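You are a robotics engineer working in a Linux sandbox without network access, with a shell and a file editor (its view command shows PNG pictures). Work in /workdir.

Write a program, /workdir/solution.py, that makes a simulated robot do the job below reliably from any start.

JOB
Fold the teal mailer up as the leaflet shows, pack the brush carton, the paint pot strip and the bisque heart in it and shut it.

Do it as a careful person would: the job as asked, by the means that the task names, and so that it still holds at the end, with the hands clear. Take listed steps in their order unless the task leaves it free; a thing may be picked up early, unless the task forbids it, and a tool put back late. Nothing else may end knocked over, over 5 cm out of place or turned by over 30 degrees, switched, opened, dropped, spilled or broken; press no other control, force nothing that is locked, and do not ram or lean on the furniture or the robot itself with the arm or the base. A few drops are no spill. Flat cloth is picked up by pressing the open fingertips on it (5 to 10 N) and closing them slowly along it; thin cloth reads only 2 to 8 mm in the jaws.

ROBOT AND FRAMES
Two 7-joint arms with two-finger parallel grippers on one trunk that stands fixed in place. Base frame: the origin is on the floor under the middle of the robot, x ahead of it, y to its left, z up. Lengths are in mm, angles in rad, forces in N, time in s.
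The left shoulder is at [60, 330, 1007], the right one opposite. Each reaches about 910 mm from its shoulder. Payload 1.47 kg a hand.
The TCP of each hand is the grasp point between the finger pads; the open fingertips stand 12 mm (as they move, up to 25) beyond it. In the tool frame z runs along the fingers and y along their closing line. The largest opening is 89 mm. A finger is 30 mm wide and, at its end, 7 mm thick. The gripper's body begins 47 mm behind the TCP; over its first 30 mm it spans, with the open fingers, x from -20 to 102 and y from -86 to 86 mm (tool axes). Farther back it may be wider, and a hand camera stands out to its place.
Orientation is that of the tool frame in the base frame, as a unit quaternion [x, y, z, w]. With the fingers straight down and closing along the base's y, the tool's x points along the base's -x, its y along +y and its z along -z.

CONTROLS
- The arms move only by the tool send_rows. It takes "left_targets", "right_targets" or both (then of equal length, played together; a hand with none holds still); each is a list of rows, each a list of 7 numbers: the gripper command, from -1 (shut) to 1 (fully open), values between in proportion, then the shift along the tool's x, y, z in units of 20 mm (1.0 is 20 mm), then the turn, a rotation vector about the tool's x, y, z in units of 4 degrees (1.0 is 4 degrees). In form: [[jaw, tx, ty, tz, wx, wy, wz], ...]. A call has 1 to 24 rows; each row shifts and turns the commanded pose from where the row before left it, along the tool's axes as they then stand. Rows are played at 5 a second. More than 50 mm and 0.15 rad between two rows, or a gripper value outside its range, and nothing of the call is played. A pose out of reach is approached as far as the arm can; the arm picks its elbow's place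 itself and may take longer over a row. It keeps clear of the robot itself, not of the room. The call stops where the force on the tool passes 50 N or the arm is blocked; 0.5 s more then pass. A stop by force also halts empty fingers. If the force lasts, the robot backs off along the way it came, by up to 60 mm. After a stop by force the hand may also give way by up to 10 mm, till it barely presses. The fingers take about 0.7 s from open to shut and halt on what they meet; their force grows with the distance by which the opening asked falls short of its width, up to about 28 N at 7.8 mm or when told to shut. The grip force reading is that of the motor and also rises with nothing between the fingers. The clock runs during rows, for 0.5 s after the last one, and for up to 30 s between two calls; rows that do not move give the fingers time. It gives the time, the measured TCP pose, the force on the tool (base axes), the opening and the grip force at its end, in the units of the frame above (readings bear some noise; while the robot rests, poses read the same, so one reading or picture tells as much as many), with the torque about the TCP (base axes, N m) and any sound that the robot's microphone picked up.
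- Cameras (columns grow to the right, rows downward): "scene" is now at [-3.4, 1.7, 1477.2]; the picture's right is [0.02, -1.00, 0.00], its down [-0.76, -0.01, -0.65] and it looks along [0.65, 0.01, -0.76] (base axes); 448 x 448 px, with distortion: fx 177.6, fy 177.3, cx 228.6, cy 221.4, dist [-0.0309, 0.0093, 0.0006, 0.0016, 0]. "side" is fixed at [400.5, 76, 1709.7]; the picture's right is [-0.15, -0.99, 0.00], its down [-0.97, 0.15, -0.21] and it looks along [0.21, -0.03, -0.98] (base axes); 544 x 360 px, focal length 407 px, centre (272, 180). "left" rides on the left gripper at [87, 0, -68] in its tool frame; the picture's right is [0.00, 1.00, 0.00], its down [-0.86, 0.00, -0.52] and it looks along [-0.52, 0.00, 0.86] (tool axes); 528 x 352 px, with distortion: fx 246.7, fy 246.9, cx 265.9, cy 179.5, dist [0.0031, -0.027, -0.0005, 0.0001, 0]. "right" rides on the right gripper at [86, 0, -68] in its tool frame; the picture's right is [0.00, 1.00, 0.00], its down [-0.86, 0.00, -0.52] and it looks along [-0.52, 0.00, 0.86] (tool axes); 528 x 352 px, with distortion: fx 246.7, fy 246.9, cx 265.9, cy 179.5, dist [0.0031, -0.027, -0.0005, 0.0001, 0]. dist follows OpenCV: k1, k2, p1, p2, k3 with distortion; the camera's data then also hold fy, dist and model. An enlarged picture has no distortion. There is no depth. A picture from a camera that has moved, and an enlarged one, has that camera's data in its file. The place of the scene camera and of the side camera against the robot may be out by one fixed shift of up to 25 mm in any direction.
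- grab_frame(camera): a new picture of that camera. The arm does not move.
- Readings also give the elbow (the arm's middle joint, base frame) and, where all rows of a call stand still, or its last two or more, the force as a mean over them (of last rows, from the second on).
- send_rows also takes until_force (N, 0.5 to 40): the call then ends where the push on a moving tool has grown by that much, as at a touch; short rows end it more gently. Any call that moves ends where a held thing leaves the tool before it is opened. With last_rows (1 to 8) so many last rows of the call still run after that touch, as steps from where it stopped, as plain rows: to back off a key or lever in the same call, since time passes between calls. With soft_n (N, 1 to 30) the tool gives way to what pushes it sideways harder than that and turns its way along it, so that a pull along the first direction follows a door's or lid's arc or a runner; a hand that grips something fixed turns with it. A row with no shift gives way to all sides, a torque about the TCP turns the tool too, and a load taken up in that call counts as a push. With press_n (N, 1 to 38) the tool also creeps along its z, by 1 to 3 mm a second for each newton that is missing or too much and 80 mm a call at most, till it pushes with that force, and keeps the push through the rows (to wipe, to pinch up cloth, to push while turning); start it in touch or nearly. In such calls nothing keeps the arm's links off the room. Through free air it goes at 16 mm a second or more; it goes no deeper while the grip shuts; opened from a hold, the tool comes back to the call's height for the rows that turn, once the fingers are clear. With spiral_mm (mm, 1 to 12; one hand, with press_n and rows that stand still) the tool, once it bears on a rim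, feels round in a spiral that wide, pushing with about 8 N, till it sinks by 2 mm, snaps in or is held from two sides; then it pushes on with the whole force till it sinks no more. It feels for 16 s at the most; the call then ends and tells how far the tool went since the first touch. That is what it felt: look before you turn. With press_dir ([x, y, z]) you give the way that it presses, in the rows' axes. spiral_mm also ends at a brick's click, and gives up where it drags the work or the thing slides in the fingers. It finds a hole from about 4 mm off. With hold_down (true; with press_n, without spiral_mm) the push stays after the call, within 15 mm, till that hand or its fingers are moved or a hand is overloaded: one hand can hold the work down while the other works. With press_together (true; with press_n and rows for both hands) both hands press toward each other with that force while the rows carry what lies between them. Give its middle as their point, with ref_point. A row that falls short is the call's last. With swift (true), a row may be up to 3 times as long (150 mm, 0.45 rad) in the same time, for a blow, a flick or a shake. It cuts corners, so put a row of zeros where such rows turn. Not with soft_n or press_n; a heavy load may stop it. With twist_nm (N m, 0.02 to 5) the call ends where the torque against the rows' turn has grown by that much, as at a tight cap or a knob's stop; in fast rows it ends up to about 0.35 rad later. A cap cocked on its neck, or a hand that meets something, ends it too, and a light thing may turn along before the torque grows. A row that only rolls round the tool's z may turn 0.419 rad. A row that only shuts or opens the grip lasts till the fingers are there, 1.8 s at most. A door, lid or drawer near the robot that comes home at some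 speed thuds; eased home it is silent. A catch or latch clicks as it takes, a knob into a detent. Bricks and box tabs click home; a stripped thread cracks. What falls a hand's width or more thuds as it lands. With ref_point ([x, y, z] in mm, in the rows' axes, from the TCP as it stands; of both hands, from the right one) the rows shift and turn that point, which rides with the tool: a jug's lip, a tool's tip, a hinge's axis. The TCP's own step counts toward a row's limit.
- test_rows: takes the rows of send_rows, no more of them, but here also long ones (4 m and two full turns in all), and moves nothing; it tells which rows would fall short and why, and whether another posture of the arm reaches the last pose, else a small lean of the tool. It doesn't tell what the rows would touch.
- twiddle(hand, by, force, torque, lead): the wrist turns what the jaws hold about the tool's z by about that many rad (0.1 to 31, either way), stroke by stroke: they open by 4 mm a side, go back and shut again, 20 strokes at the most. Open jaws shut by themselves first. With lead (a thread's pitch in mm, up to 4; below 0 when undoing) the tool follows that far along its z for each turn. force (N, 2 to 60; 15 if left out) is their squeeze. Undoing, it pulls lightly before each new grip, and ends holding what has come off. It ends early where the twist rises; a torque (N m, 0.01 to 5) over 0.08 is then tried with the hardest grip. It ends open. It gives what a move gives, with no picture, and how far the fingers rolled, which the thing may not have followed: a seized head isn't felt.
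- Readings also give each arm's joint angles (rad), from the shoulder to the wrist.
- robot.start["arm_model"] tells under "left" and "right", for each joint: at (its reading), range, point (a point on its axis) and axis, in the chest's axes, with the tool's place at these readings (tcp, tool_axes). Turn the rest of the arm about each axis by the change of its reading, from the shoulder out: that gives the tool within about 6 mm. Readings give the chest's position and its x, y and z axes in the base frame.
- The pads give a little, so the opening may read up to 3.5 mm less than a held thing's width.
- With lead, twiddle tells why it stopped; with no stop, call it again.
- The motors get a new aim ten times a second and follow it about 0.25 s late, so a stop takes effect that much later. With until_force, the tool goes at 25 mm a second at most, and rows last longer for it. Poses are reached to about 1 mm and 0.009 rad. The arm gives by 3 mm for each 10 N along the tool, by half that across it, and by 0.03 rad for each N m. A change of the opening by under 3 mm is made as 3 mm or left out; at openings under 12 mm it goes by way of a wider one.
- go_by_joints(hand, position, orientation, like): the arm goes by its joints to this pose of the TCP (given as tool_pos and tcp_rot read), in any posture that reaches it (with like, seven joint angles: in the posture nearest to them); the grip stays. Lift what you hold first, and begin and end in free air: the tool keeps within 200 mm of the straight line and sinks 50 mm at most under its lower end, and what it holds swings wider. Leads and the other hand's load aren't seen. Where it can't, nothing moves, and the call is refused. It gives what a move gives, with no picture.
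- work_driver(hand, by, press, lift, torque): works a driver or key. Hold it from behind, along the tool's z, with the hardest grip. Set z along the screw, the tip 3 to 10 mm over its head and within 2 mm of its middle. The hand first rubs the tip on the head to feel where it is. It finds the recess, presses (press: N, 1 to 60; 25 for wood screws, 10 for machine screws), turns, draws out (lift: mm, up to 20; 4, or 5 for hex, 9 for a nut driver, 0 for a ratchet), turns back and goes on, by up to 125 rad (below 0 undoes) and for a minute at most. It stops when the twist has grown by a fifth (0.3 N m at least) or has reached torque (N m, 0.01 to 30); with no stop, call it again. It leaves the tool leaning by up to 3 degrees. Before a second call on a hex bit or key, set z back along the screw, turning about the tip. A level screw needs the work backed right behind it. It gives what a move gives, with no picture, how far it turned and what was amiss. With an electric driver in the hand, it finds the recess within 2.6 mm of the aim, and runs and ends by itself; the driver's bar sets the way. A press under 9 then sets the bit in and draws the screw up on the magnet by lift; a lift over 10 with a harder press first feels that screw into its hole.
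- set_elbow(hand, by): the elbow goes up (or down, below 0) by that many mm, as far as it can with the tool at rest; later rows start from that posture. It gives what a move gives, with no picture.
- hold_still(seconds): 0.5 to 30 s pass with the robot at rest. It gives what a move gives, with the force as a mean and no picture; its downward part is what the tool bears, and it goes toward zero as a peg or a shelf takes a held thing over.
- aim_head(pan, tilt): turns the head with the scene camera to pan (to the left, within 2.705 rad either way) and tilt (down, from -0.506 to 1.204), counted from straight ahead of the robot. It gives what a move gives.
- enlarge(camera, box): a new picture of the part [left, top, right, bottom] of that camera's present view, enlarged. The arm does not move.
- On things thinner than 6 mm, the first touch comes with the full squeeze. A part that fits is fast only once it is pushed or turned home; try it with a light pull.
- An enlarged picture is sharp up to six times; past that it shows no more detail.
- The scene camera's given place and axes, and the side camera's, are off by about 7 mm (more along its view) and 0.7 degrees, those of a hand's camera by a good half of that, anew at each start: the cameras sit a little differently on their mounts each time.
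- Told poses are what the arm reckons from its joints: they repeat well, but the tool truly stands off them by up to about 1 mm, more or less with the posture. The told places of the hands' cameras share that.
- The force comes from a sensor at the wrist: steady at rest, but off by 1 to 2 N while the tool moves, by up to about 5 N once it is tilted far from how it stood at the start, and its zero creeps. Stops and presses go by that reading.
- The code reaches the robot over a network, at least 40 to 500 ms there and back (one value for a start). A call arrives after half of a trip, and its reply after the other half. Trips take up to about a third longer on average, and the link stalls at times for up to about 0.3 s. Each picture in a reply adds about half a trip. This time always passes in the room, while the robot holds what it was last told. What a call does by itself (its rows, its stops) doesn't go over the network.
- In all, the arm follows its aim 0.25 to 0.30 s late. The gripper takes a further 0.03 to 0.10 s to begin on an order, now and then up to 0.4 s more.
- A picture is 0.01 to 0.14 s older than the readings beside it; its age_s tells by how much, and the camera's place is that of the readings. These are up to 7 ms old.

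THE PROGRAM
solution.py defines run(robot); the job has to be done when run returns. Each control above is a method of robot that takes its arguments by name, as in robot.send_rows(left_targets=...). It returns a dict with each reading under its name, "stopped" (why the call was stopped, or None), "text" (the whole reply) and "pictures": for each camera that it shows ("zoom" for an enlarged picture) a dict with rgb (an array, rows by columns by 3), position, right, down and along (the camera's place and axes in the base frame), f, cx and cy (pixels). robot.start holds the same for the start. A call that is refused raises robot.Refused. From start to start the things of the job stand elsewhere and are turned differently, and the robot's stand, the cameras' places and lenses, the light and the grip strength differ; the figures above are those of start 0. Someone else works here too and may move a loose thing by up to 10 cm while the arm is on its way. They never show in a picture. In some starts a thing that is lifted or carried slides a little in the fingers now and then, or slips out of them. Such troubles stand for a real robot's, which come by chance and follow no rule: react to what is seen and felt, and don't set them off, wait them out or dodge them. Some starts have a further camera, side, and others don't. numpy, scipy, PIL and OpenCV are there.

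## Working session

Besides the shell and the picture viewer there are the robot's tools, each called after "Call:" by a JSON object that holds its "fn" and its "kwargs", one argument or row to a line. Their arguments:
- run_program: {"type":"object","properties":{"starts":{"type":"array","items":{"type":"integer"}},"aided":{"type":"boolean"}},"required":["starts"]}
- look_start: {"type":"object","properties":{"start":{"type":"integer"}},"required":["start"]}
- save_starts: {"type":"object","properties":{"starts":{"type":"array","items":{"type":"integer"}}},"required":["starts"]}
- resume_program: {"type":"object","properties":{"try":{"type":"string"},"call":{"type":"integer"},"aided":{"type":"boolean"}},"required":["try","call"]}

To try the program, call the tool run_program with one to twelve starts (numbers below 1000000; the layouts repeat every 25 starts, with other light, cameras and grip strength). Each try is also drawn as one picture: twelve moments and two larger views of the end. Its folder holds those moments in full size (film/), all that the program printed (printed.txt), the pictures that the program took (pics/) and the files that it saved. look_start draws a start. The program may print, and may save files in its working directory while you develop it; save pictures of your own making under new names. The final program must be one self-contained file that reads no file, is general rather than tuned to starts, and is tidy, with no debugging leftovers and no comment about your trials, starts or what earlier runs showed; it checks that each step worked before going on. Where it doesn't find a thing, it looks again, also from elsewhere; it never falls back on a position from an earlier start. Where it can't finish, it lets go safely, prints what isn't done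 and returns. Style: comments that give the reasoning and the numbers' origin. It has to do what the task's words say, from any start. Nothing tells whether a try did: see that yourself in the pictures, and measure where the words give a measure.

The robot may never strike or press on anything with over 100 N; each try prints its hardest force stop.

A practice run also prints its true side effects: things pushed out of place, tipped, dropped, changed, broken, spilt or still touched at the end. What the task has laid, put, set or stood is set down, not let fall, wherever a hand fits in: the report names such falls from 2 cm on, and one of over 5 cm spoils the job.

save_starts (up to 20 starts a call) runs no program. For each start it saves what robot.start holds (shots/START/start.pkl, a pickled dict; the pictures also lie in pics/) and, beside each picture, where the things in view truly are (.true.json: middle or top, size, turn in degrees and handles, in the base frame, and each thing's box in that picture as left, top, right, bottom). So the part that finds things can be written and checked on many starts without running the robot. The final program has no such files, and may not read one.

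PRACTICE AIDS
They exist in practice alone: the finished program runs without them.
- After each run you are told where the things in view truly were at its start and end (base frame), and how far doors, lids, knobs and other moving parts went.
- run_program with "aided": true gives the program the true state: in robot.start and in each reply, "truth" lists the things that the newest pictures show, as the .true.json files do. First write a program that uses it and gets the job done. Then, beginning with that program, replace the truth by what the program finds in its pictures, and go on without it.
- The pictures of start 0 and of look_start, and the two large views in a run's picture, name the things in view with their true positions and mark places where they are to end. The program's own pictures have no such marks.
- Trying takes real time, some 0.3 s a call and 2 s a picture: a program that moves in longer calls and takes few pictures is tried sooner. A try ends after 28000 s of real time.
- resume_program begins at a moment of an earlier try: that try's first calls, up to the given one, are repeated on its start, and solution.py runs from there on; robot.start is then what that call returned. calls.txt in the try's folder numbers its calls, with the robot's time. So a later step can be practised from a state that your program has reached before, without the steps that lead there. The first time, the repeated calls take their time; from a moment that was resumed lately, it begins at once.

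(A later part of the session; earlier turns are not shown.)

View /workdir/runs/052_start2/film.png

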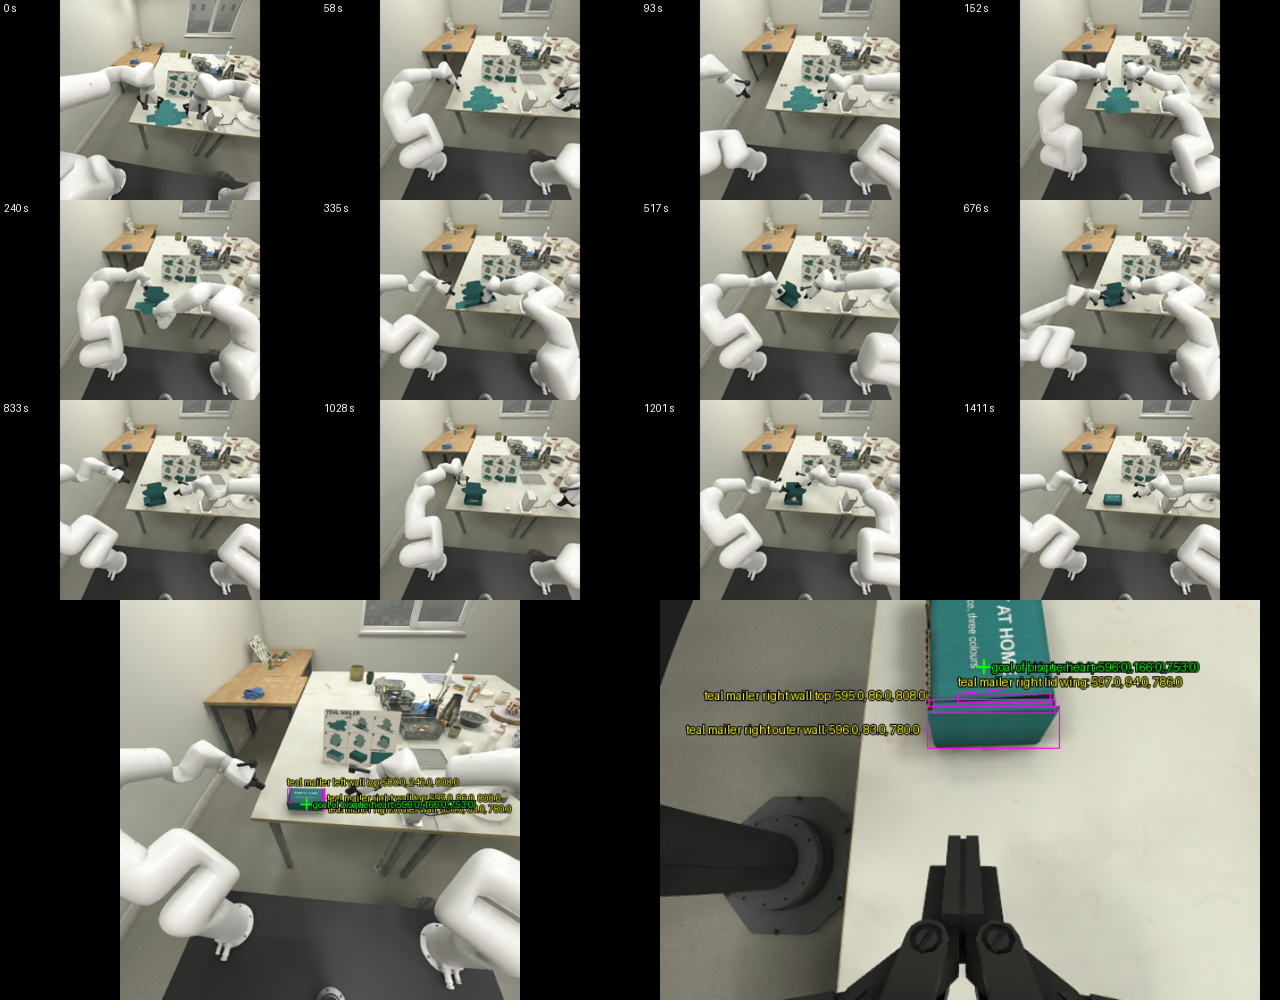

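```bash
cd /workdir && wc -l src/p*.py && sed -E 's/ (l|r)(fe|be|w|t|i)=[-0-9\/]+//g' runs/052_start2/log.txt | cut -c1-170 | head -150
```

```text
  417 src/p1.py
  327 src/p2.py
   82 src/p3.py
  156 src/p4.py
  454 src/p5.py
  340 src/p6.py
  233 src/p7.py
 2009 total
find the mailer and the things
    [21 t=34] (591,64,15.3) err(-1.0,0.5,0.3) mf [0.26, 0.29, 0.07]
    table 749.6 480 418 -280 {'brush': [790.0, -255.0, 19.0], 'paint': [740.0, 357.0, 46.0], 'bisqu': [548.0, -151.0, 60.0]}
make room for the work
    [21] fetch paint pot strip left Grip(turn=270, lean=-12) move_on_table [820.0, 312.0, 750.0, 90.0] z 33
    [39] fetch bisque heart right Grip(turn=0, lean=0) move_on_table [532.0, -168.0, 750.0, 90.0] z 30
lift the back wall
    [63 t=129] (591,64,15.3) err(-0.7,-0.2,0.3) mf ([0.27], 2.1)
    [71 t=145] (558,117,5.3) err(-0.7,-0.2,0.3) mf ([0.26], 1.9)
    [80 t=155] (559,116,5.3) err(-0.3,-0.8,0.3) mf ([0.53], 2.0)
    [90 t=169] (543,127,1.1) err(-0.0,-1.6,0.1) mf ([0.45], 2.1)
    [114 t=220] (531,130,1.1) err(-0.7,-0.8,0.1) B=69/68 mf ([1.5], 2.9)
fold the back wall up
    [125 t=248] (528,130,0.6) err(-1.0,-0.2,-0.4) B=83 mf ([0.29], 2.6)
lift the front wall
    [143 t=280] (532,129,2.4) err(0.9,-0.6,0.4) F=47/47 B=84/84 mf ([0.63], 1.7)
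fold the front wall up
    [160 t=311] (535,127,3.8) err(-0.2,-0.8,0.8) F=81/80 B=84 mf ([0.25], 1.9)
fold the left front ear in
    [175 t=331] (589,135,20.4) err(-0.6,-0.6,0.4) F=89/90 B=81/80 mf ([0.16], 1.7)
    [188 t=350] (588,135,20.4) err(0.1,-0.9,0.4) F=89/90 B=80/79 mf ([0.12], 1.6)
fold the left back ear in
    [202 t=372] (588,134,20.4) err(-1.2,-1.7,0.4) F=90/90 B=84/83 mf ([0.28], 1.4)
fold the right front ear in
    [215 t=391] (588,135,20.6) err(-0.9,-0.7,0.6) F=80 B=82 mf ([0.24], 1.8)
    [228 t=414] (590,211,-33.5) err(0.5,-1.5,0.5) F=90/90 B=79/78 mf ([0.23], 1.5)
    [242 t=436] (591,210,-33.1) err(0.8,-1.7,0.9) F=89/90 B=79/78 mf ([0.38], 1.3)
fold the right back ear in
    [256 t=458] (591,211,-33.2) err(0.2,-1.0,0.8) F=90/90 B=84/82 mf ([0.57], 1.6)
roll the right wall over
    [277] STOP stopped in row 1 (right hand): the held thing left the tool; the commanded pose is now the measured one
    [294 t=519] (590,211,-33.4) err(-0.3,-1.2,0.6) F=91/90 B=89/88 mf ([0.42], 1.7)
roll the left wall over
    [303 t=532] (590,211,-33.5) err(0.1,-1.3,0.5) F=90 B=88 mf ([0.31], 1.2)
    [318 t=560] (588,135,20.3) err(-0.4,-0.8,0.3) F=90/90 B=88/89 mf ([0.25], 0.8)
    [334] STOP stopped in row 3 (left hand): the held thing left the tool; the commanded pose is now the measured one
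    [354 t=617] (589,133,20.5) err(-0.2,-0.5,0.5) F=90/90 B=87/89 mf ([0.91], 1.1)
    [365 t=634] (590,134,20.4) err(0.8,-0.4,0.4) F=90 B=88 mf ([0.89], 1.1)
    [380 t=656] (588,135,20.5) err(-0.1,0.2,0.5) F=90/90 B=88/89 mf ([0.99], 0.5)
    [404] STOP stopped in row 2 (left hand): the held thing left the tool; the commanded pose is now the measured one
    [416 t=713] (589,134,20.6) err(0.2,0.2,0.6) F=90/90 B=88/89 mf ([1.17], 0.9)
    [427 t=730] (590,134,20.5) err(1.1,-0.1,0.5) F=89 B=88 mf ([0.97], 1.2)
    [442 t=752] (588,135,20.6) err(0.2,-0.4,0.6) F=89/90 B=88/89 mf ([1.19], 0.8)
    [465] STOP stopped in row 2 (left hand): the held thing left the tool; the commanded pose is now the measured one
    [467] STOP stopped in row 2 (left hand): the held thing left the tool; the commanded pose is now the measured one
    [479 t=811] (590,132,20.4) err(-0.3,-0.7,0.4) F=90/90 B=87/89 mf ([0.9], 1.0)
    [491 t=829] (591,133,20.3) err(0.5,-0.6,0.3) F=90 B=88 mf ([0.83], 0.9)
    [506 t=851] (588,135,20.4) err(0.1,0.3,0.4) F=90/90 B=88/89 mf ([0.96], 0.5)
    [541 t=905] (588,135,20.5) err(-0.2,-1.4,0.5) F=90/90 B=87/89 mf ([0.17], 0.9)
pack the brush carton
    [547 t=912] (590,159,-0.0) err(0.1,-1.6,1.0) F=90/90 B=88/89 mf ([0.27], 0.3)
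    [560 t=929] (591,160,-0.3) err(0.9,-1.4,0.7) F=90 B=89 mf ([0.43], 0.8)
    [560] fetch brush carton right Grip(turn=0, lean=-24) move_on_table [556.0, -24.0, 750.0, 0.0] z 36
    [584 t=968] (591,160,-0.2) err(0.9,-1.5,0.8) F=90 B=90 mf ([0.56], 0.7)
    [587 t=968] (591,160,-0.2) err(1.0,-1.5,0.8) F=90 B=90 mf ([0.57], 0.7)
    [587] fetch brush carton left Grip(turn=270, lean=12) put_in_box [565.0, -0.0, 750.0, -90.0] z 33
    [600 t=994] (591,160,-0.7) err(1.2,-0.9,0.3) F=89/90 B=90/89 mf ([0.33], 0.9)
pack the paint pot strip
    [614 t=1018] (592,160,-0.1) err(0.5,-1.5,0.9) F=90 B=90 mf ([0.78], 0.8)
    [614] fetch paint pot strip left Grip(turn=90, lean=12) put_in_box [567.0, 320.0, 750.0, 90.0] z 33
    [626 t=1040] (591,160,0.0) err(0.0,-1.4,1.0) F=91/90 B=90/89 mf ([0.77], 0.6)
pack the bisque heart
    [640 t=1065] (594,159,0.8) err(0.6,-1.5,0.8) F=91 B=90 mf ([0.91], 0.8)
    [640] fetch bisque heart right Grip(turn=0, lean=12) put_in_box [571.0, -2.0, 750.0, 181.0] z 33
  starting over, as the bisque heart is not in the jaws; they read 36.5 mm
    [655 t=1090] (594,159,0.8) err(0.5,-1.4,0.8) F=90 B=90 mf ([0.85], 0.4)
    [674 t=1131] (594,159,0.8) err(0.6,-1.3,0.8) F=90 B=90 mf ([0.87], 0.7)
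    [674] fetch bisque heart right Grip(turn=0, lean=12) put_in_box [571.0, -2.0, 750.0, 181.0] z 33
    [687 t=1155] (593,158,0.6) err(-0.3,-1.5,0.6) F=91/90 B=90/89 mf ([0.91], 0.6)
fold the left wing in
    [701 t=1179] (594,159,0.8) err(0.6,-1.4,0.8) F=90 B=90 mf ([0.87], 0.8)
    [726 t=1215] (592,160,1.8) err(0.3,-1.1,0.8) F=91 B=92 lwg=97/95 mf ([1.17], 1.1)
fold the right wing and the tuck flap in
    [729 t=1215] (593,160,1.8) err(0.5,-1.2,0.8) F=90 B=92 L=-7 lwg=97/95 mf ([1.19], 0.3)
    [763 t=1276] (590,165,2.8) err(0.2,-1.4,0.8) F=91 B=92 T=53 lwg=97/95 rwg=107/104 mf ([1.0], 1.0)
shut the lid
    [785 t=1320] (592,164,3.0) err(-0.3,-1.8,1.0) F=91 B=92 T=53 lwg=97/95 rwg=88/84 mf ([1.53], 0.5)
    [826 t=1409] (592,165,3.3) err(-0.5,-1.1,0.3) F=89 B=93 L=90 T=90 lwg=97/95 rwg=88/89 mf ([0.45], 0.7)
The mailer is folded, packed and shut.
```

```bash
cd /workdir && cat src/p5.py
```

```text
# -------------------------------------------------------------- the job's state

# A free hand's places, out of the way, with its camera on the box.
BESIDE = Pose(-20, 190, 110, 270, 0, 45, 0)
HOME = Pose(-20, 200, FLY_HEIGHT, 270, 0, 55, 0)


class Job:
    """What is known of the scene, and the means to keep that up to date."""

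    def __init__(self, robot):
        self.bot = Bot(robot)
        self.eyes = Eyes(self.bot)
        self.left, self.right = self.hands = self.bot.hands
        self.box = self.table = None
        self.places = {}  # where the things lie that have been seen and aren't packed yet
        self.put_in, self.packed = set(), set()  # set down in the box; known to have stayed there
        self.latched = dict(left=False, right=False)

    def survey(self):
        views = [self.eyes.view(camera, self.bot.robot.start["pictures"][camera]) for camera in self.eyes.mounts]
        for _ in range(3):
            self.box = locate_blank(self.bot, self.eyes, views)
            views = calibrate(self.bot, self.eyes, self.box)
            if views:
                break
            self.eyes = Eyes(self.bot)
        else:
            raise Failed("the pictures of the mailer don't agree")
        self.bot.frame = frame_of(self.box)
        middle = np.array([np.mean(Table.X_RANGE), self.box["y"], self.box["z"]])
        found = {thing: find_thing(thing, views, middle, 480) for thing in THINGS}
        self.places = {thing: place for thing, place in found.items() if place}
        self.table = Table(views, self.box, self.places)

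    def views(self, margin):
        corners = np.vstack(MAILER.surfaces(self.box)[0])
        middle = (corners.min(0) + corners.max(0)) / 2
        views = [self.eyes.zoom(middle, np.linalg.norm(corners - middle, axis=1).max() + margin),
                 self.eyes.grab("left"), self.eyes.grab("right")]
        for view in views:
            self.table.blot(view)
        return views

    def look(self, expected=()):
        """Measure the box anew. `expected` holds the angles that the last step should have left."""
        self.box.update(expected)
        before, views = dict(self.box), self.views(margin=20)
        track(self.box, views, list(expected))
        if misfit(self.box, views) > 2.5:  # it was moved, or a crease is far from where it should be
            self.box.update(before)
            views = self.views(margin=130)
            relocate(self.box, views)
            track(self.box, views, [*expected, *(name for name in ("back", "front") if self.box[name] > 20)])
        self.bot.frame = frame_of(self.box)

    def stage(self, x, room, yaw, least_y=85):
        """A place for the box with that much room on its right. It stays left of the robot's
        middle, or the right wrist would come too near the arm's own base in low strokes."""
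        return Frame(x, max(least_y, self.table.right + room), self.table.z, yaw)

    def rest(self, hand):
        """A free hand goes beside the box, square to the robot; that is in reach however the box is turned."""
        if hand.pose.z < BESIDE.z - 20:
            hand.go(Pose(y=170, z=BESIDE.z))
        square = self.bot.frame._replace(yaw=0)
        hand.steer(EASY_SWIVEL, hand.to_own(square.pose_to_base(mirrored(BESIDE, hand.side))))

    def look_from_rest(self, expected):
        for hand in self.hands:
            self.rest(hand)
        self.look(expected)

    def is_at(self, frame, along, across, turn):
        x, y, _ = frame.to_local(frame_of(self.box)[:3])
        return abs(x) < along and abs(y) < across and abs(wrap(self.box["yaw"] - frame.yaw)) < turn

    def retreat(self):
        """Let go, back out the way the fingers point and go home, as far as each of these can be done."""
        low = [hand for hand in self.hands if hand.true_pose.z < FLY_HEIGHT - 10]
        for hand in sorted(low, key=lambda hand: bool(hand.holds or hand.presses)):  # the holder last
            with suppress(Failed):
                if hand.presses:
                    hand.lift_off()
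                hand.sync()
                if hand.holds in THINGS and hand.width > hand.aim.w + 2:
                    hand.set_down()
            with suppress(Failed):
                hand.holds = None
                if hand.width > hand.aim.w + 1:  # something is between the jaws
                    hand.go(opened(hand.pose, min(OPEN, hand.width + 14)), step=OPEN)
                hand.go(backed(hand.pose, 90), step=15)
            with suppress(Failed):
                hand.go(Pose(z=max(hand.pose.z, FLY_HEIGHT)))
        self.go_home()

    def fly(self, pose, swivel=EASY_SWIVEL):
        for hand in sorted(self.hands, key=lambda hand: hand.pose.y):  # the one in the other's way first
            hand.fly(pose, swivel)
        self.bot.both(Pose())  # a move by joints leaves the jaws as they were

    def go_home(self):
        if self.box:
            self.bot.frame = frame_of(self.box)._replace(yaw=0)
            self.fly(HOME)
            self.bot.frame = frame_of(self.box)


# ---------------------------------------------------------- front and back wall

# The corners of the shut fingertips in the tool's axes, from their middle.
FINGERTIPS = np.array([(x * a, y * b, z) for a, b, z in ((15, 7, 0), (10, 15, -10)) for x in (-1, 1) for y in (-1, 1)])
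# Card springs back to about 0.55 of the angle at which it was held for some seconds (0.5 after
# one second). So a crease that is to stand at 90 is folded to 150 or more and held there.
DWELL = 5


def pushing(hinge, flat, upright, angle, radius, spin, lx, ly):
    """The pose in which the shut fingertips hold a panel at an angle, touching its outside at a
    radius from a point on its crease. The panel points along `flat` at 0 and `upright` at 90."""
    c, s = cos_sin(angle)
    normal = s * flat - c * upright
    foremost = (FINGERTIPS @ tool_axes(spin, lx, ly).T @ normal).min()
    return Pose(*(hinge + radius * (c * flat + s * upright) + (CARD / 2 - foremost) * normal), spin, lx, ly, 0)


def on_back(angle, radius, y, *attitude):
    return pushing(np.array([WALL_X, y, CARD / 2]), X, Z, angle, radius, *attitude)


def on_front(angle, radius, y, *attitude):
    return pushing(np.array([-WALL_X, y, CARD / 2]), -X, Z, angle, radius, *attitude)


def edge_stage(job):
    """The front wall overhangs by 42 mm, and the right hand has room to hold the floor."""
    return job.stage(job.table.front + 60, 410, 0)


def touch_down(hand):
    """Lower the fingertips till they touch, and give their height."""
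    hand.go(Pose(z=-4), step=2, until_force=2)
    return hand.true_pose.z


# The V between a back ear and a wing; a fingertip on the table fits in it with 2 mm to spare.
NOTCH = Pose(106.5, 114, 8, 450, 0, 0, 0)


def drag_by_notches(job, goal):
    """A fingertip in each notch cages the blank without squeezing it. Slowly, or they ride up on it."""
    job.bot.both(NOTCH._replace(z=60))
    for hand in job.hands:
        hand.steer(0)
    before = job.bot.frame
    job.look()
    if not job.is_at(before, 15, 15, 8):  # someone has moved it
        return
    job.bot.both(NOTCH)
    for hand in job.hands:
        if touch_down(hand) > 0.6 * CARD:  # on the card: try a little further out
            hand.go(Pose(z=NOTCH.z), Pose(y=NOTCH.y + 4))
            touch_down(hand)
        hand.go(Pose(z=hand.pose.z + 0.3))
    job.bot.sweep(goal, job.hands, step=3, turn=1.2)
    job.box.update(goal._asdict())
    job.bot.both(Pose(z=110))


def drag_by_pressing(job, goal):
    """Where the notches are out of reach, or the arms would cross, open fingertips pressed on the
    blank take it along. It slips by about a third, so this only brings it nearer."""
    start = frame_of(job.box)
    turn = np.clip(wrap(goal.yaw - start.yaw), -50, 50)
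    middle = np.array([50, 0, 0])
    job.bot.frame = Frame(*start.to_base(middle), -turn / 2)
    job.bot.both(Pose(0, 100, 60, 450, 0, 0, 60), Pose(z=10))
    for hand in job.hands:
        touch_down(hand)
    job.bot.sweep(Frame(*goal.to_base(middle), turn / 2), job.hands, step=4, turn=1.5, press_n=9)
    for hand in job.hands:
        hand.sync()
    job.bot.both(Pose(z=110))
    place = start.to_base(middle) * 0.3 + goal.to_base(middle) * 0.7
    yaw = start.yaw + 0.7 * turn
    job.box.update(Frame(*Frame(*place, yaw).to_base(-middle), yaw)._asdict())


def slide_to_edge(job):
    """Flat card can't be got hold of on a bare table, so the blank goes to the table's edge."""
    goal = edge_stage(job)
    if job.is_at(goal, 5, 20, 3):
        return
    job.bot.frame = frame_of(job.box)._replace(yaw=np.clip(wrap(job.box["yaw"]), -30, 30))
    job.fly(NOTCH._replace(x=70, y=170, z=FLY_HEIGHT), swivel=15)
    job.look()
    for _ in range(10):
        job.box["yaw"] = wrap(job.box["yaw"])
        job.bot.frame = frame_of(job.box)
        postures = [hand.arm.posture(hand.to_base(NOTCH._replace(z=110)), 0) for hand in job.hands]
        if abs(job.box["yaw"]) < 40 and all(joints is not None and joints[Arm.ELBOW] > 0.7 for joints in postures):
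            drag_by_notches(job, goal)
        else:
            drag_by_pressing(job, goal)
        job.look()
        if job.is_at(goal, 5, 20, 3):
            return
    raise Failed("the blank doesn't come to the table's edge")


# Leaning far forward, the right hand holds the floor down under the path of the lid.
BACK_HOLD = Pose(-18, 10, 22, 180, -58, 18, 0)


def lift_back_wall(job):
    """Pressing the overhang down rocks the lid up, and a finger slips under it. That finger then
    swings lid and back wall over together; the wall's crease has the longer lever and gives first."""
    left, right = job.hands
    flat = job.box["back"] < 15
    if flat:
        slide_to_edge(job)
    job.bot.move({left: [Pose(152, 170, 70, 270, 0, 45, 0)], right: [Pose(-107, 25, 40, 180, 0, 0, 0)]})
    left.steer(50)
    right.steer(25)
    if flat:
        right.go(Pose(z=6))
        right.go(Pose(z=-8), step=2)  # about 19 degrees of tilt
    left.go(Pose(152, 150, 24, 270, 0, 72))
    left.go(Pose(y=60))  # under the lid itself, for a wing would bend
    right.go(Pose(z=8), step=3)
    # The hand turns with the lid, so that the fingertip doesn't slide on it and drag the blank round.
    way = [on_back(angle, 107, 60, *attitude) for angle, *attitude in (
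        (35, 248, 6, 83), (45, 240, 10, 83), (57, 228, 14, 81), (70, 217, 18, 77), (90, 205, 20, 72),
        (105, 200, 20, 67), (120, 200, 18, 60), (140, 200, 14, 50))]
    left.go(way[0], step=8, turn=4)
    right.go(Pose(z=45), BACK_HOLD._replace(z=55))
    right.press_on(BACK_HOLD)
    left.go(*way[1:], step=12)
    job.bot.wait(0.7)
    left.go(*way[-2:0:-1], step=20)
    left.go(Pose(y=170), Pose(135, 170, 70, 360, 10, 35))
    job.look({"back": 64, "lid": 0})


def set_back_wall(job):
    """From behind, low on the wall itself so that the lid's crease stays straight, fold it far over."""
    left, right = job.hands
    if not right.presses:
        right.go(BACK_HOLD._replace(y=60, z=110), BACK_HOLD._replace(z=55))
        right.press_on(BACK_HOLD)
    left.go(Pose(135, 170, 70, 360, 10, 35, 0), Pose(118, 140, 42, 360, 22, 33), Pose(110, 40, 42))
    left.go(*(on_back(angle, radius, y, 360, lx, ly) for angle, radius, y, lx, ly in (
        (70, 50, 38, 22, 33), (95, 48, 35, 20, 30), (115, 46, 30, 12, 25), (135, 46, 25, 5, 20))), step=8)
    left.go(on_back(160, 46, 25, 360, 0, 20), step=4)  # the ears meet the side walls here, and the arm gives
    job.bot.wait(DWELL)
    left.go(*(on_back(angle, 46, 30, 360, lx, 25) for angle, lx in ((135, 5), (115, 12), (95, 20), (75, 23))), step=10)
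    left.go(Pose(95, 70, 70, 360, 15, 30), Pose(110, 200, 90))
    right.lift_off()
    job.bot.move({right: [Pose(-60, 20, 70, 180, -30, 10), Pose(-90, 70, 120, 180, -10, 0)],
                  left: [Pose(), Pose(60, 220, 100, 270, 0, 35)]})
    job.look({"back": 85, "lid": 0})


BEFORE_FRONT = Pose(-125, 30, 50, 360, -42, 10, 0)


def lift_front_wall(job):
    """The left hand holds the floor down; the right one comes up under the overhang."""
    left, right = job.hands
    job.bot.move({left: [Pose(60, 220, 100, 270, 0, 35, 0)], right: [Pose(-90, 70, 120, 180, -10, 0, 0)]})
    left.steer(55)
    right.steer(20)
    job.bot.move({left: [Pose(-5, 190, 100, 180, -5, 35), Pose(-5, 45, 50)],
                  right: [Pose(-120, 70, 120, 360, -10, 0), BEFORE_FRONT]})
    left.press_on(Pose(-5, 45, 12))
    right.go(Pose(-123, 30, -30), Pose(x=-98))
    # The radius shrinks as the wall rises, or its top edge would catch under the fingertips.
    way = [on_front(angle, radius, 30, 360, -44, 10) for angle, radius in (
        (-8, 51), (10, 50), (30, 48), (50, 44), (75, 39), (100, 38), (75, 39), (50, 42), (30, 44))]
    right.go(*way[:6], step=8)
    job.bot.wait(0.7)
    right.go(*way[6:], BEFORE_FRONT, step=15)
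    left.lift_off()
    job.look({"front": 50})


def set_front_wall(job):
    """With the holder moved back out of its way, the front wall is folded far over."""
    left, right = job.hands
    if left.pose.y > 100:
        job.bot.move({left: [Pose(0, 150, 100, 180, -5, 35, 0), Pose(5, 55, 60)],
                      right: [Pose(-120, 70, 120, 360, -10, 0, 0), BEFORE_FRONT]})
    left.press_on(Pose(22, 58, 12, 180, -12, 45))
    right.go(*(on_front(angle, radius, 20, 360, -44, 10) for angle, radius in (
        (45, 42), (70, 39), (95, 38), (115, 38), (135, 39))), step=8)
    right.go(on_front(154, 39, 20, 360, -44, 10), step=4)
    job.bot.wait(DWELL)
    right.go(*(on_front(angle, 38, 20, 360, -44, 10) for angle in (135, 115, 95, 75)), step=10)
    right.go(Pose(-100, 40, 90, 360, -30, 10))
    left.lift_off()
    left.go(Pose(0, 130, 100, 180, -5, 35))
    job.rest(left)
    job.look({"front": 80})


# ---------------------------------------------------------- ears and side walls

def take_box(job, hand):
    """Grip the front wall from above, leaning in its plane. That sets it upright, too."""
    if hand.other.holds:
        job.rest(hand)
        let_box_go(job, hand.other)
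        job.look()
    hand.go(Pose(-60, 150, 130))  # round the wing
    hand.steer(25 if hand is job.left else -5, Pose(-55, 55, 120, 450, 0, 27, 36))
    hand.go(Pose(x=-49, z=100))
    hand.go(Pose(-47, 28, 44 if job.put_in else 17))  # above the things, once they are in
    hand.go(Pose(w=0), step=10)
    if not 1 < hand.width < 6:
        raise Failed(f"the front wall is not in the jaws; they read {hand.width:.1f} mm")
    hand.holds = MAILER
    job.box["front"] = 90


def let_box_go(job, hand):
    hand.holds = None
    hand.go(Pose(w=30))
    hand.go(Pose(y=60, z=115), Pose(-65, 150, 130))
    job.rest(hand)


def bring_box(job, holder, goal):
    """The holder slides the box to a place and keeps it there."""
    if holder.holds and job.is_at(goal, 12, 12, 4):
        return
    if not holder.holds:
        take_box(job, holder)
    job.rest(holder.other)
    job.bot.sweep(goal, [holder], step=12, turn=4)
    job.box.update(goal._asdict())
    job.rest(holder.other)
    job.look()


def work_depth(job):
    """Well behind the table's edge, and far enough out for the wrists to lie low beside the box."""
    return max(job.table.front + 110, 570)


def side_stage(job, hand):
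    """Where a hand works on its side of the box, lying nearly flat. That side is turned towards
    the robot, more so on the right, where the forearm has to pass in front of the post."""
    return job.stage(work_depth(job), *((415, 20) if hand is job.left else (490, -34, 160)))


# Nearly flat, camera up: the fingers' broad sides lie level and the gripper clears the table.
FLAT = (270, 0, 68)
LOW = Pose(-20, 145, 40, *FLAT, 0)
EAR_Z = 21  # half way up the part of an ear that has its full length


def come_low(job, hand):
    """Get ready for the ears on a hand's side, while the other hand holds the box."""
    bring_box(job, hand.other, side_stage(job, hand))
    if hand.pose.z > BESIDE.z / 2:
        job.rest(hand)
        hand.steer(60 if hand is job.left else 30, LOW._replace(y=170, z=100))
    hand.go(LOW)


def fold_front_ear(job, hand):
    """A fingertip goes round the ear's crease and presses it back against the front wall."""
    come_low(job, hand)
    way = [pushing(np.array([-WALL_X - 1, EAR_Y, EAR_Z]), Y, X, angle, radius, *FLAT)
           for angle, radius in ((45, 30), (65, 29), (90, 23), (112, 22), (145, 32), (172, 36))]
    hand.go(Pose(-72, 135, EAR_Z), Pose(y=109))
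    hand.go(Pose(x=-55), *way, step=8)
    job.bot.wait(2)
    hand.go(*way[-2:0:-1], step=15)
    hand.go(Pose(y=135), LOW)
    job.look({f"{hand.name} front ear": 90})


def fold_back_ear(job, hand):
    """Nothing holds the back wall, so the jaws open on the way: one finger stays behind the wall,
    the other takes the ear round, and at last they pinch the two together."""
    come_low(job, hand)

    def jaws(inner, outer, y):
        return Pose((inner + outer) / 2, y, EAR_Z, *FLAT, outer - inner)

    hand.go(Pose(0, 140, 24), Pose(80, 134, EAR_Z), Pose(85, 109))
    hand.go(Pose(55, 109), Pose(32, 111), step=8)  # far out on the ear, or it wedges against the side wall
    hand.go(Pose(18, 102), Pose(14, 94), Pose(21, 93.5), step=8)
    # Keeping towards the wall lifts the ear's corner over the slot in the floor.
    hand.go(jaws(22, 59, 92), jaws(26, 59, 86), jaws(29, 58, 76), step=8)
    hand.go(jaws(32, 51, 68), jaws(34, 49, 54), step=8)
    hand.go(jaws(44, 44, 54), step=20)
    job.bot.wait(0.5)
    hand.go(jaws(33, 49, 54), step=20)
    hand.go(jaws(30, 49, 70), jaws(26, 49.5, 92), step=12)
    hand.go(Pose(y=134), Pose(w=0), LOW)
    job.look({f"{hand.name} back ear": 92})


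# (Y, Z) of the inner and the outer fingertip while the inner wall is rolled over the ears.
# The outer one stays on the outer wall; the inner one keeps to the inner wall's outside.
ROLL = (((88, 92), (117, 51)), ((66, 91), (93, 50)), ((53, 78), (85.5, 46)), ((45, 60), (85, 42)),
        ((47, 43), (85, 36)), ((54, 28), (85, 28)), ((56, 19), (85.5, 19)), ((67, 19), (85, 19)))
SIDE_X = -8  # a little forward of the middle, so that the gripper's body clears the lid


def fold_side_wall(job, hand):
    """Raise the side wall, roll it over the ears and press its tab into the slot."""
    holder, side = hand.other, hand.name
    bring_box(job, holder, side_stage(job, hand))
    held = holder.pose

    def under(angle, radius, lean):
        return pushing(np.array([SIDE_X, SIDE_Y, CARD / 2]), Y, Z, angle, radius, 180, 0, lean)

    def jaws(inner, outer):
        (y, z), (dy, dz) = np.add(inner, outer) / 2, np.subtract(outer, inner)
        return Pose(SIDE_X, y, z, 180, 0, np.degrees(np.arctan2(-dz, dy)), np.hypot(dy, dz))

    job.rest(hand)
    hand.steer(70 if hand is job.left else 35)
    hand.go(Pose(SIDE_X, 215, 100, 180, 0, 45, 0))
    hand.go(Pose(y=225, z=30, ly=52))
    holder.go(swung(held, SIDE_Y * Y, -X, 14), step=5, turn=3)  # lifts the flat wall's end by 68 mm
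    hand.go(Pose(y=176, z=18), step=15)
    job.bot.move({holder: [held], hand: [under(25, 100, 52)]}, step=5, turn=2)
    hand.go(under(45, 98, 54), under(60, 96, 55), under(75, 95, 55), under(88, 94, 55), step=8)
    for fingertips in ROLL:
        hand.go(jaws(*fingertips), step=5, turn=4)
    clicks = job.bot.clicks
    hand.go(Pose(y=80, w=0), step=30)
    job.bot.wait(0.5)
    # Pinched, the wall can't slide down. So the inner finger alone wipes it down, 3 mm into its way.
    inside = hand.true_pose.y - hand.width / 2
    hand.go(Pose(y=inside + 15, w=24), step=4)
    hand.go(Pose(z=9), step=2)
    hand.go(Pose(y=inside + 5), step=5)
    hand.go(Pose(z=78))
    hand.go(Pose(0, 79, 68, w=0))
    for force in (6, 10):  # on the wall's top, till the tab clicks
        hand.go(Pose(z=45), step=2, until_force=force)
    hand.go(Pose(x=-10, z=110), Pose(-20, 150, 130))
    job.rest(hand)
    job.latched[side] = job.bot.clicks > clicks
    job.box.update({f"{side} {part}": 90 for part in ("front ear", "back ear", "top", "inner")})
    job.look({f"{side} wall": 90})
```

```bash
cd /workdir && cat src/p7.py
```

```text
# ---------------------------------------------------------------------- the lid

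WALL_HEIGHT, LID_LENGTH = LID_X - WALL_X, FLAP_X - LID_X
WING_Z = 37  # from the lid's crease; a wing is long here, and a hand that lies flat clears the side wall


def lid_crease(box):
    c, s = cos_sin(box["back"])
    return np.array([WALL_X + WALL_HEIGHT * c, 0, CARD / 2 + WALL_HEIGHT * s])


def on_lid(box, *pose):
    """A pose that is given from the crease of an upright lid, for the lid as it stands."""
    pose = swung(Pose(*pose), 0 * X, Y, 90 - box["back"] - box["lid"])
    return Pose(*(pose[:3] + lid_crease(box)), *pose[3:])


def clamp_lid(box, hand):
    """Grip the flat tuck flap over its corner. Askew, the pads span 50 mm of its width, and so bear
    twice the 0.5 N m with which the push on a wing twists the box."""
    grip = on_lid(box, 0, 15, LID_LENGTH - 2, 270, 0, 50, 0)
    above = backed(opened(grip, OPEN), 75)
    hand.go(above._replace(y=170), above)
    hand.go(opened(grip, OPEN), step=25)
    hand.go(grip, step=15)
    if not 1 < hand.width < 6:
        raise Failed(f"the tuck flap is not in the jaws; they read {hand.width:.1f} mm")


def unclamp_lid(hand):
    hand.go(opened(hand.pose, 30), step=30)
    hand.go(backed(hand.pose, 90), Pose(y=150, w=0))


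def pinch_wing(box, hand):
    """One finger takes the wing round; the other goes behind the lid, and they pinch the two together."""
    def outside(angle, radius):
        return on_lid(box, *pushing(np.array([0, WING_Y, WING_Z]), Y, -X, angle, radius, *FLAT))

    def jaws(inner, outer, y):
        return on_lid(box, (inner + outer) / 2, y, WING_Z, *FLAT, outer - inner)

    hand.go(on_lid(box, 30, 145, WING_Z + 12, *FLAT, 0), on_lid(box, 30, 101, WING_Z + 8, *FLAT, 0))
    hand.go(on_lid(box, 0, 101, WING_Z + 8, *FLAT, 0), outside(45, 24), step=8)
    hand.go(outside(70, 25), outside(88, 26), step=8)
    hand.go(jaws(-26, 8, 80), step=8)
    hand.go(jaws(-23, 6, 64), step=6)
    hand.go(jaws(-14, 5, 52), step=6)
    hand.go(jaws(-1.5, -1.5, 50), step=20)
    hand.bot.wait(0.5)
    if not 5 < hand.width < 11:  # two layers of card and the bend between them
        raise Failed(f"the wing is not pinched to the lid; the jaws read {hand.width:.1f} mm")


def let_wing_go(box, hand):
    """Only the finger on the wing moves at first; the other would drag the box."""
    hand.go(on_lid(box, -27, 50, WING_Z, *FLAT, 58), step=20)
    hand.go(on_lid(box, -24, 135, WING_Z + 30, *FLAT, 58), Pose(y=165, ly=50, w=0), step=20)


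def crease_flap(box, hand):
    """The tuck flap is only folded to 110: it should still spring against the front wall, to hold the lid.
    It is pushed near the hand that holds the lid, so as not to twist the lid out of that."""
    tilt = box["back"] + box["lid"] - 90
    attitude = (450, tilt - 5, 15)
    way = [on_lid(box, *pushing(np.array([0, -15, LID_LENGTH]), Z, -X, angle, radius, *attitude))
           for angle, radius in ((45, 26), (70, 30), (90, 32), (110, 32))]
    hand.go(on_lid(box, 0, 170, LID_LENGTH + 80, 330, tilt, 30, 0), on_lid(box, 42, -15, LID_LENGTH + 90, *attitude, 0),
            on_lid(box, 42, -15, LID_LENGTH + 30, *attitude, 0))
    hand.go(on_lid(box, 5, -15, LID_LENGTH + 30, *attitude, 0), way[0], step=8)
    hand.go(*way[1:], step=8)
    hand.bot.wait(0.5)
    hand.go(*way[-2::-1], step=15)
    hand.go(on_lid(box, -10, -15, LID_LENGTH + 80, *attitude, 0))
    hand.go(on_lid(box, -40, 170, LID_LENGTH + 90, 450, tilt, 20, 0))


def fold_wing(job, hand, with_flap):
    """One hand always holds the lid, so that its own crease stays straight."""
    job.look()
    square_box(job)
    box, holder = job.box, hand.other
    hand.steer(EASY_SWIVEL, on_lid(box, 10, 190, WING_Z + 80, 270, 0, 50, 0))
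    clamp_lid(box, holder)
    pinch_wing(box, hand)
    if with_flap:
        unclamp_lid(holder)
        crease_flap(box, holder)
        let_wing_go(box, hand)
    else:
        let_wing_go(box, hand)
        unclamp_lid(holder)
    job.look_from_rest({f"{hand.name} wing": 102, "flap": 52} if with_flap else {f"{hand.name} wing": 92})


def hold_box_down(hand):
    """Press on the top of a side wall."""
    hand.go(Pose(-10, 190, 140, 450, 0, 20, 0), Pose(0, 105, 100, 450, 0, 13))
    hand.press_on(Pose(0, 93.5, 66), 25)


def ease_wing(job, hand):
    """A wing that was pinched for long leans inwards. From under the tuck flap, a finger bends it back."""
    outside, before = Pose(-60, 150, 150, 360, -30, 20, 0), Pose(-50, 35, 145, 360, -45, 0)
    hold_box_down(hand.other)
    hand.go(outside, before, Pose(15, 35, 100))
    hand.go(Pose(y=76), step=8)
    job.bot.wait(0.5)
    hand.go(Pose(y=35), step=15)
    hand.go(before, outside)
    hand.other.lift_off()
    hand.other.go(Pose(y=170, z=140))
    job.look_from_rest({f"{hand.name} wing": 92})


def shut_lid(job):
    """The right hand holds the box down by a side wall. The left one pushes the lid over with its
    outer finger, while its inner finger curls the tuck flap in behind the front wall."""
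    left, right = job.hands
    square_box(job)
    if job.box["right wing"] > 97 and job.box["lid"] < 15:
        ease_wing(job, right)
    left.go(Pose(-60, 170, 170, 450, 0, 10, 0))
    left.steer(0, Pose(-80, 25, 120, 450, -5, 5))
    hold_box_down(right)
    # The flap needs the box's place to 2 mm along X, and the press may have shifted it: feel the front wall.
    left.go(Pose(-76, 25, 48), Pose(-70, 25, 35, 450, -8, 0))
    if not left.go(Pose(x=-52), step=1.5, until_force=2):
        raise Failed("the front wall is not where it was seen")
    shift = left.true_pose.x + 13.5 + WALL_X + CARD / 2  # the finger's back is 13.5 from the fingertips' middle
    job.bot.frame = Frame(*job.bot.frame.to_base(shift * X), job.bot.frame.yaw)
    crease = lid_crease(job.box)[::2]  # from here on points are (X, Z)

    def along(slope):
        c, s = cos_sin(slope)
        return np.array([-c, s])

    def on_top(slope, radius):
        return crease + radius * along(slope) + CARD / 2 * along(slope + 90)

    def on_flap(slope, angle, radius):
        return crease + LID_LENGTH * along(slope) + radius * along(slope - angle) + CARD / 2 * along(slope - angle + 90)

    def jaws(outer, inner):
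        (x, z), (dx, dz) = (outer + inner) / 2, outer - inner
        return Pose(x, 0, z, 450, np.degrees(np.arctan2(-dz, dx)), 0, np.hypot(dx, dz))

    def outer_only(outer, lean, w):
        return jaws(outer, outer + w * along(lean))

    slowly = dict(step=5, turn=4)
    left.go(Pose(x=-75), Pose(-60, 5, 225), Pose(crease[0] - 30, 0, 220, 450, 0, 0, 85))
    left.go(outer_only(on_top(95, 70) + (9, 0), 0, 85))
    left.go(*(outer_only(on_top(slope, 70), lean, 85) for slope, lean in ((90, 2), (72, 14), (55, 27))), **slowly)
    # The flap's tip has to pass the front wall's top on its inside, so it is curled to 120 meanwhile.
    for slope, angle, on_flap_at, on_lid_at in ((55, 45, 35, 70), (55, 70, 35, 70), (53, 92, 35, 68), (49, 110, 35, 64),
                                                (43, 121, 35, 60), (32, 123, 34, 52), (23, 114, 23, 46)):
        left.go(jaws(on_top(slope, on_lid_at), on_flap(slope, angle, on_flap_at)), **slowly)
    left.go(outer_only(on_top(22, 46), 0, 62), **slowly)
    left.go(outer_only(on_top(14, 56), 10, 62), outer_only(on_top(5, 70), 14, 62), **slowly)
    left.go(outer_only(on_top(-3, 70), 14, 62), **slowly)
    job.bot.wait(DWELL)
    left.go(Pose(z=120), step=8)
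    right.lift_off()
    job.bot.both(Pose(0, 170, 140, 450, 0, 10, 0))
    job.bot.wait(DWELL)  # a lid that doesn't hold has crept up by then
    job.look_from_rest({"lid": 90, "flap": 88})


# ---------------------------------------------------------------- the whole job

# A step is done when its creases stand at their least angles and its check holds.
Step = namedtuple("Step", "what action creases check attempts", defaults=({}, lambda: True, 4))


def steps(job):
    yield Step("find the mailer and the things", job.survey, check=lambda: job.table, attempts=2)
    yield Step("make room for the work", partial(clear_the_way, job), check=lambda: not in_the_way(job), attempts=6)
    yield Step("lift the back wall", partial(lift_back_wall, job), {"back": 45})
    yield Step("fold the back wall up", partial(set_back_wall, job), {"back": 78})
    yield Step("lift the front wall", partial(lift_front_wall, job), {"front": 35})
    yield Step("fold the front wall up", partial(set_front_wall, job), {"front": 72})
    for hand in job.hands:
        for end, action in (("front", fold_front_ear), ("back", fold_back_ear)):
            ear = f"{hand.name} {end} ear"
            yield Step(f"fold the {ear} in", partial(action, job, hand), {ear: 80})
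    for hand in job.hands[::-1]:
        wall = f"{hand.name} wall"
        yield Step(f"roll the {wall} over", partial(fold_side_wall, job, hand), {wall: 82},
                   partial(job.latched.get, hand.name))
    for thing in THINGS:
        yield Step(f"pack the {thing.name}", partial(pack, job, thing),
                   check=partial(job.packed.__contains__, thing), attempts=7)
    yield Step("fold the left wing in", partial(fold_wing, job, job.left, False), {"left wing": 80})
    yield Step("fold the right wing and the tuck flap in", partial(fold_wing, job, job.right, True),
               {"right wing": 80, "flap": 35})
    yield Step("shut the lid", partial(shut_lid, job), {"lid": 84})


def achieve(job, step):
    """Repeat a step till its result is seen. Before each new attempt the hands get clear, and look."""
    def done():
        return all(job.box[name] >= least for name, least in step.creases.items()) and step.check()

    for number in range(step.attempts):
        try:
            if number:
                job.retreat()
                if job.table:
                    job.look({name: job.box[name] for name in step.creases})
            if not done():
                step.action()
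            if done():
                return True
        except Failed as failure:
            print(f"  starting over, as {failure}")
    return False


def run(robot):
    job = Job(robot)
    to_do = list(steps(job))
    while to_do:
        print(to_do[0].what)
        if not achieve(job, to_do[0]):
            with suppress(Failed):
                job.retreat()
            print("Not done:", "; ".join(step.what for step in to_do))
            return
        del to_do[0]
    print("The mailer is folded, packed and shut.")
```

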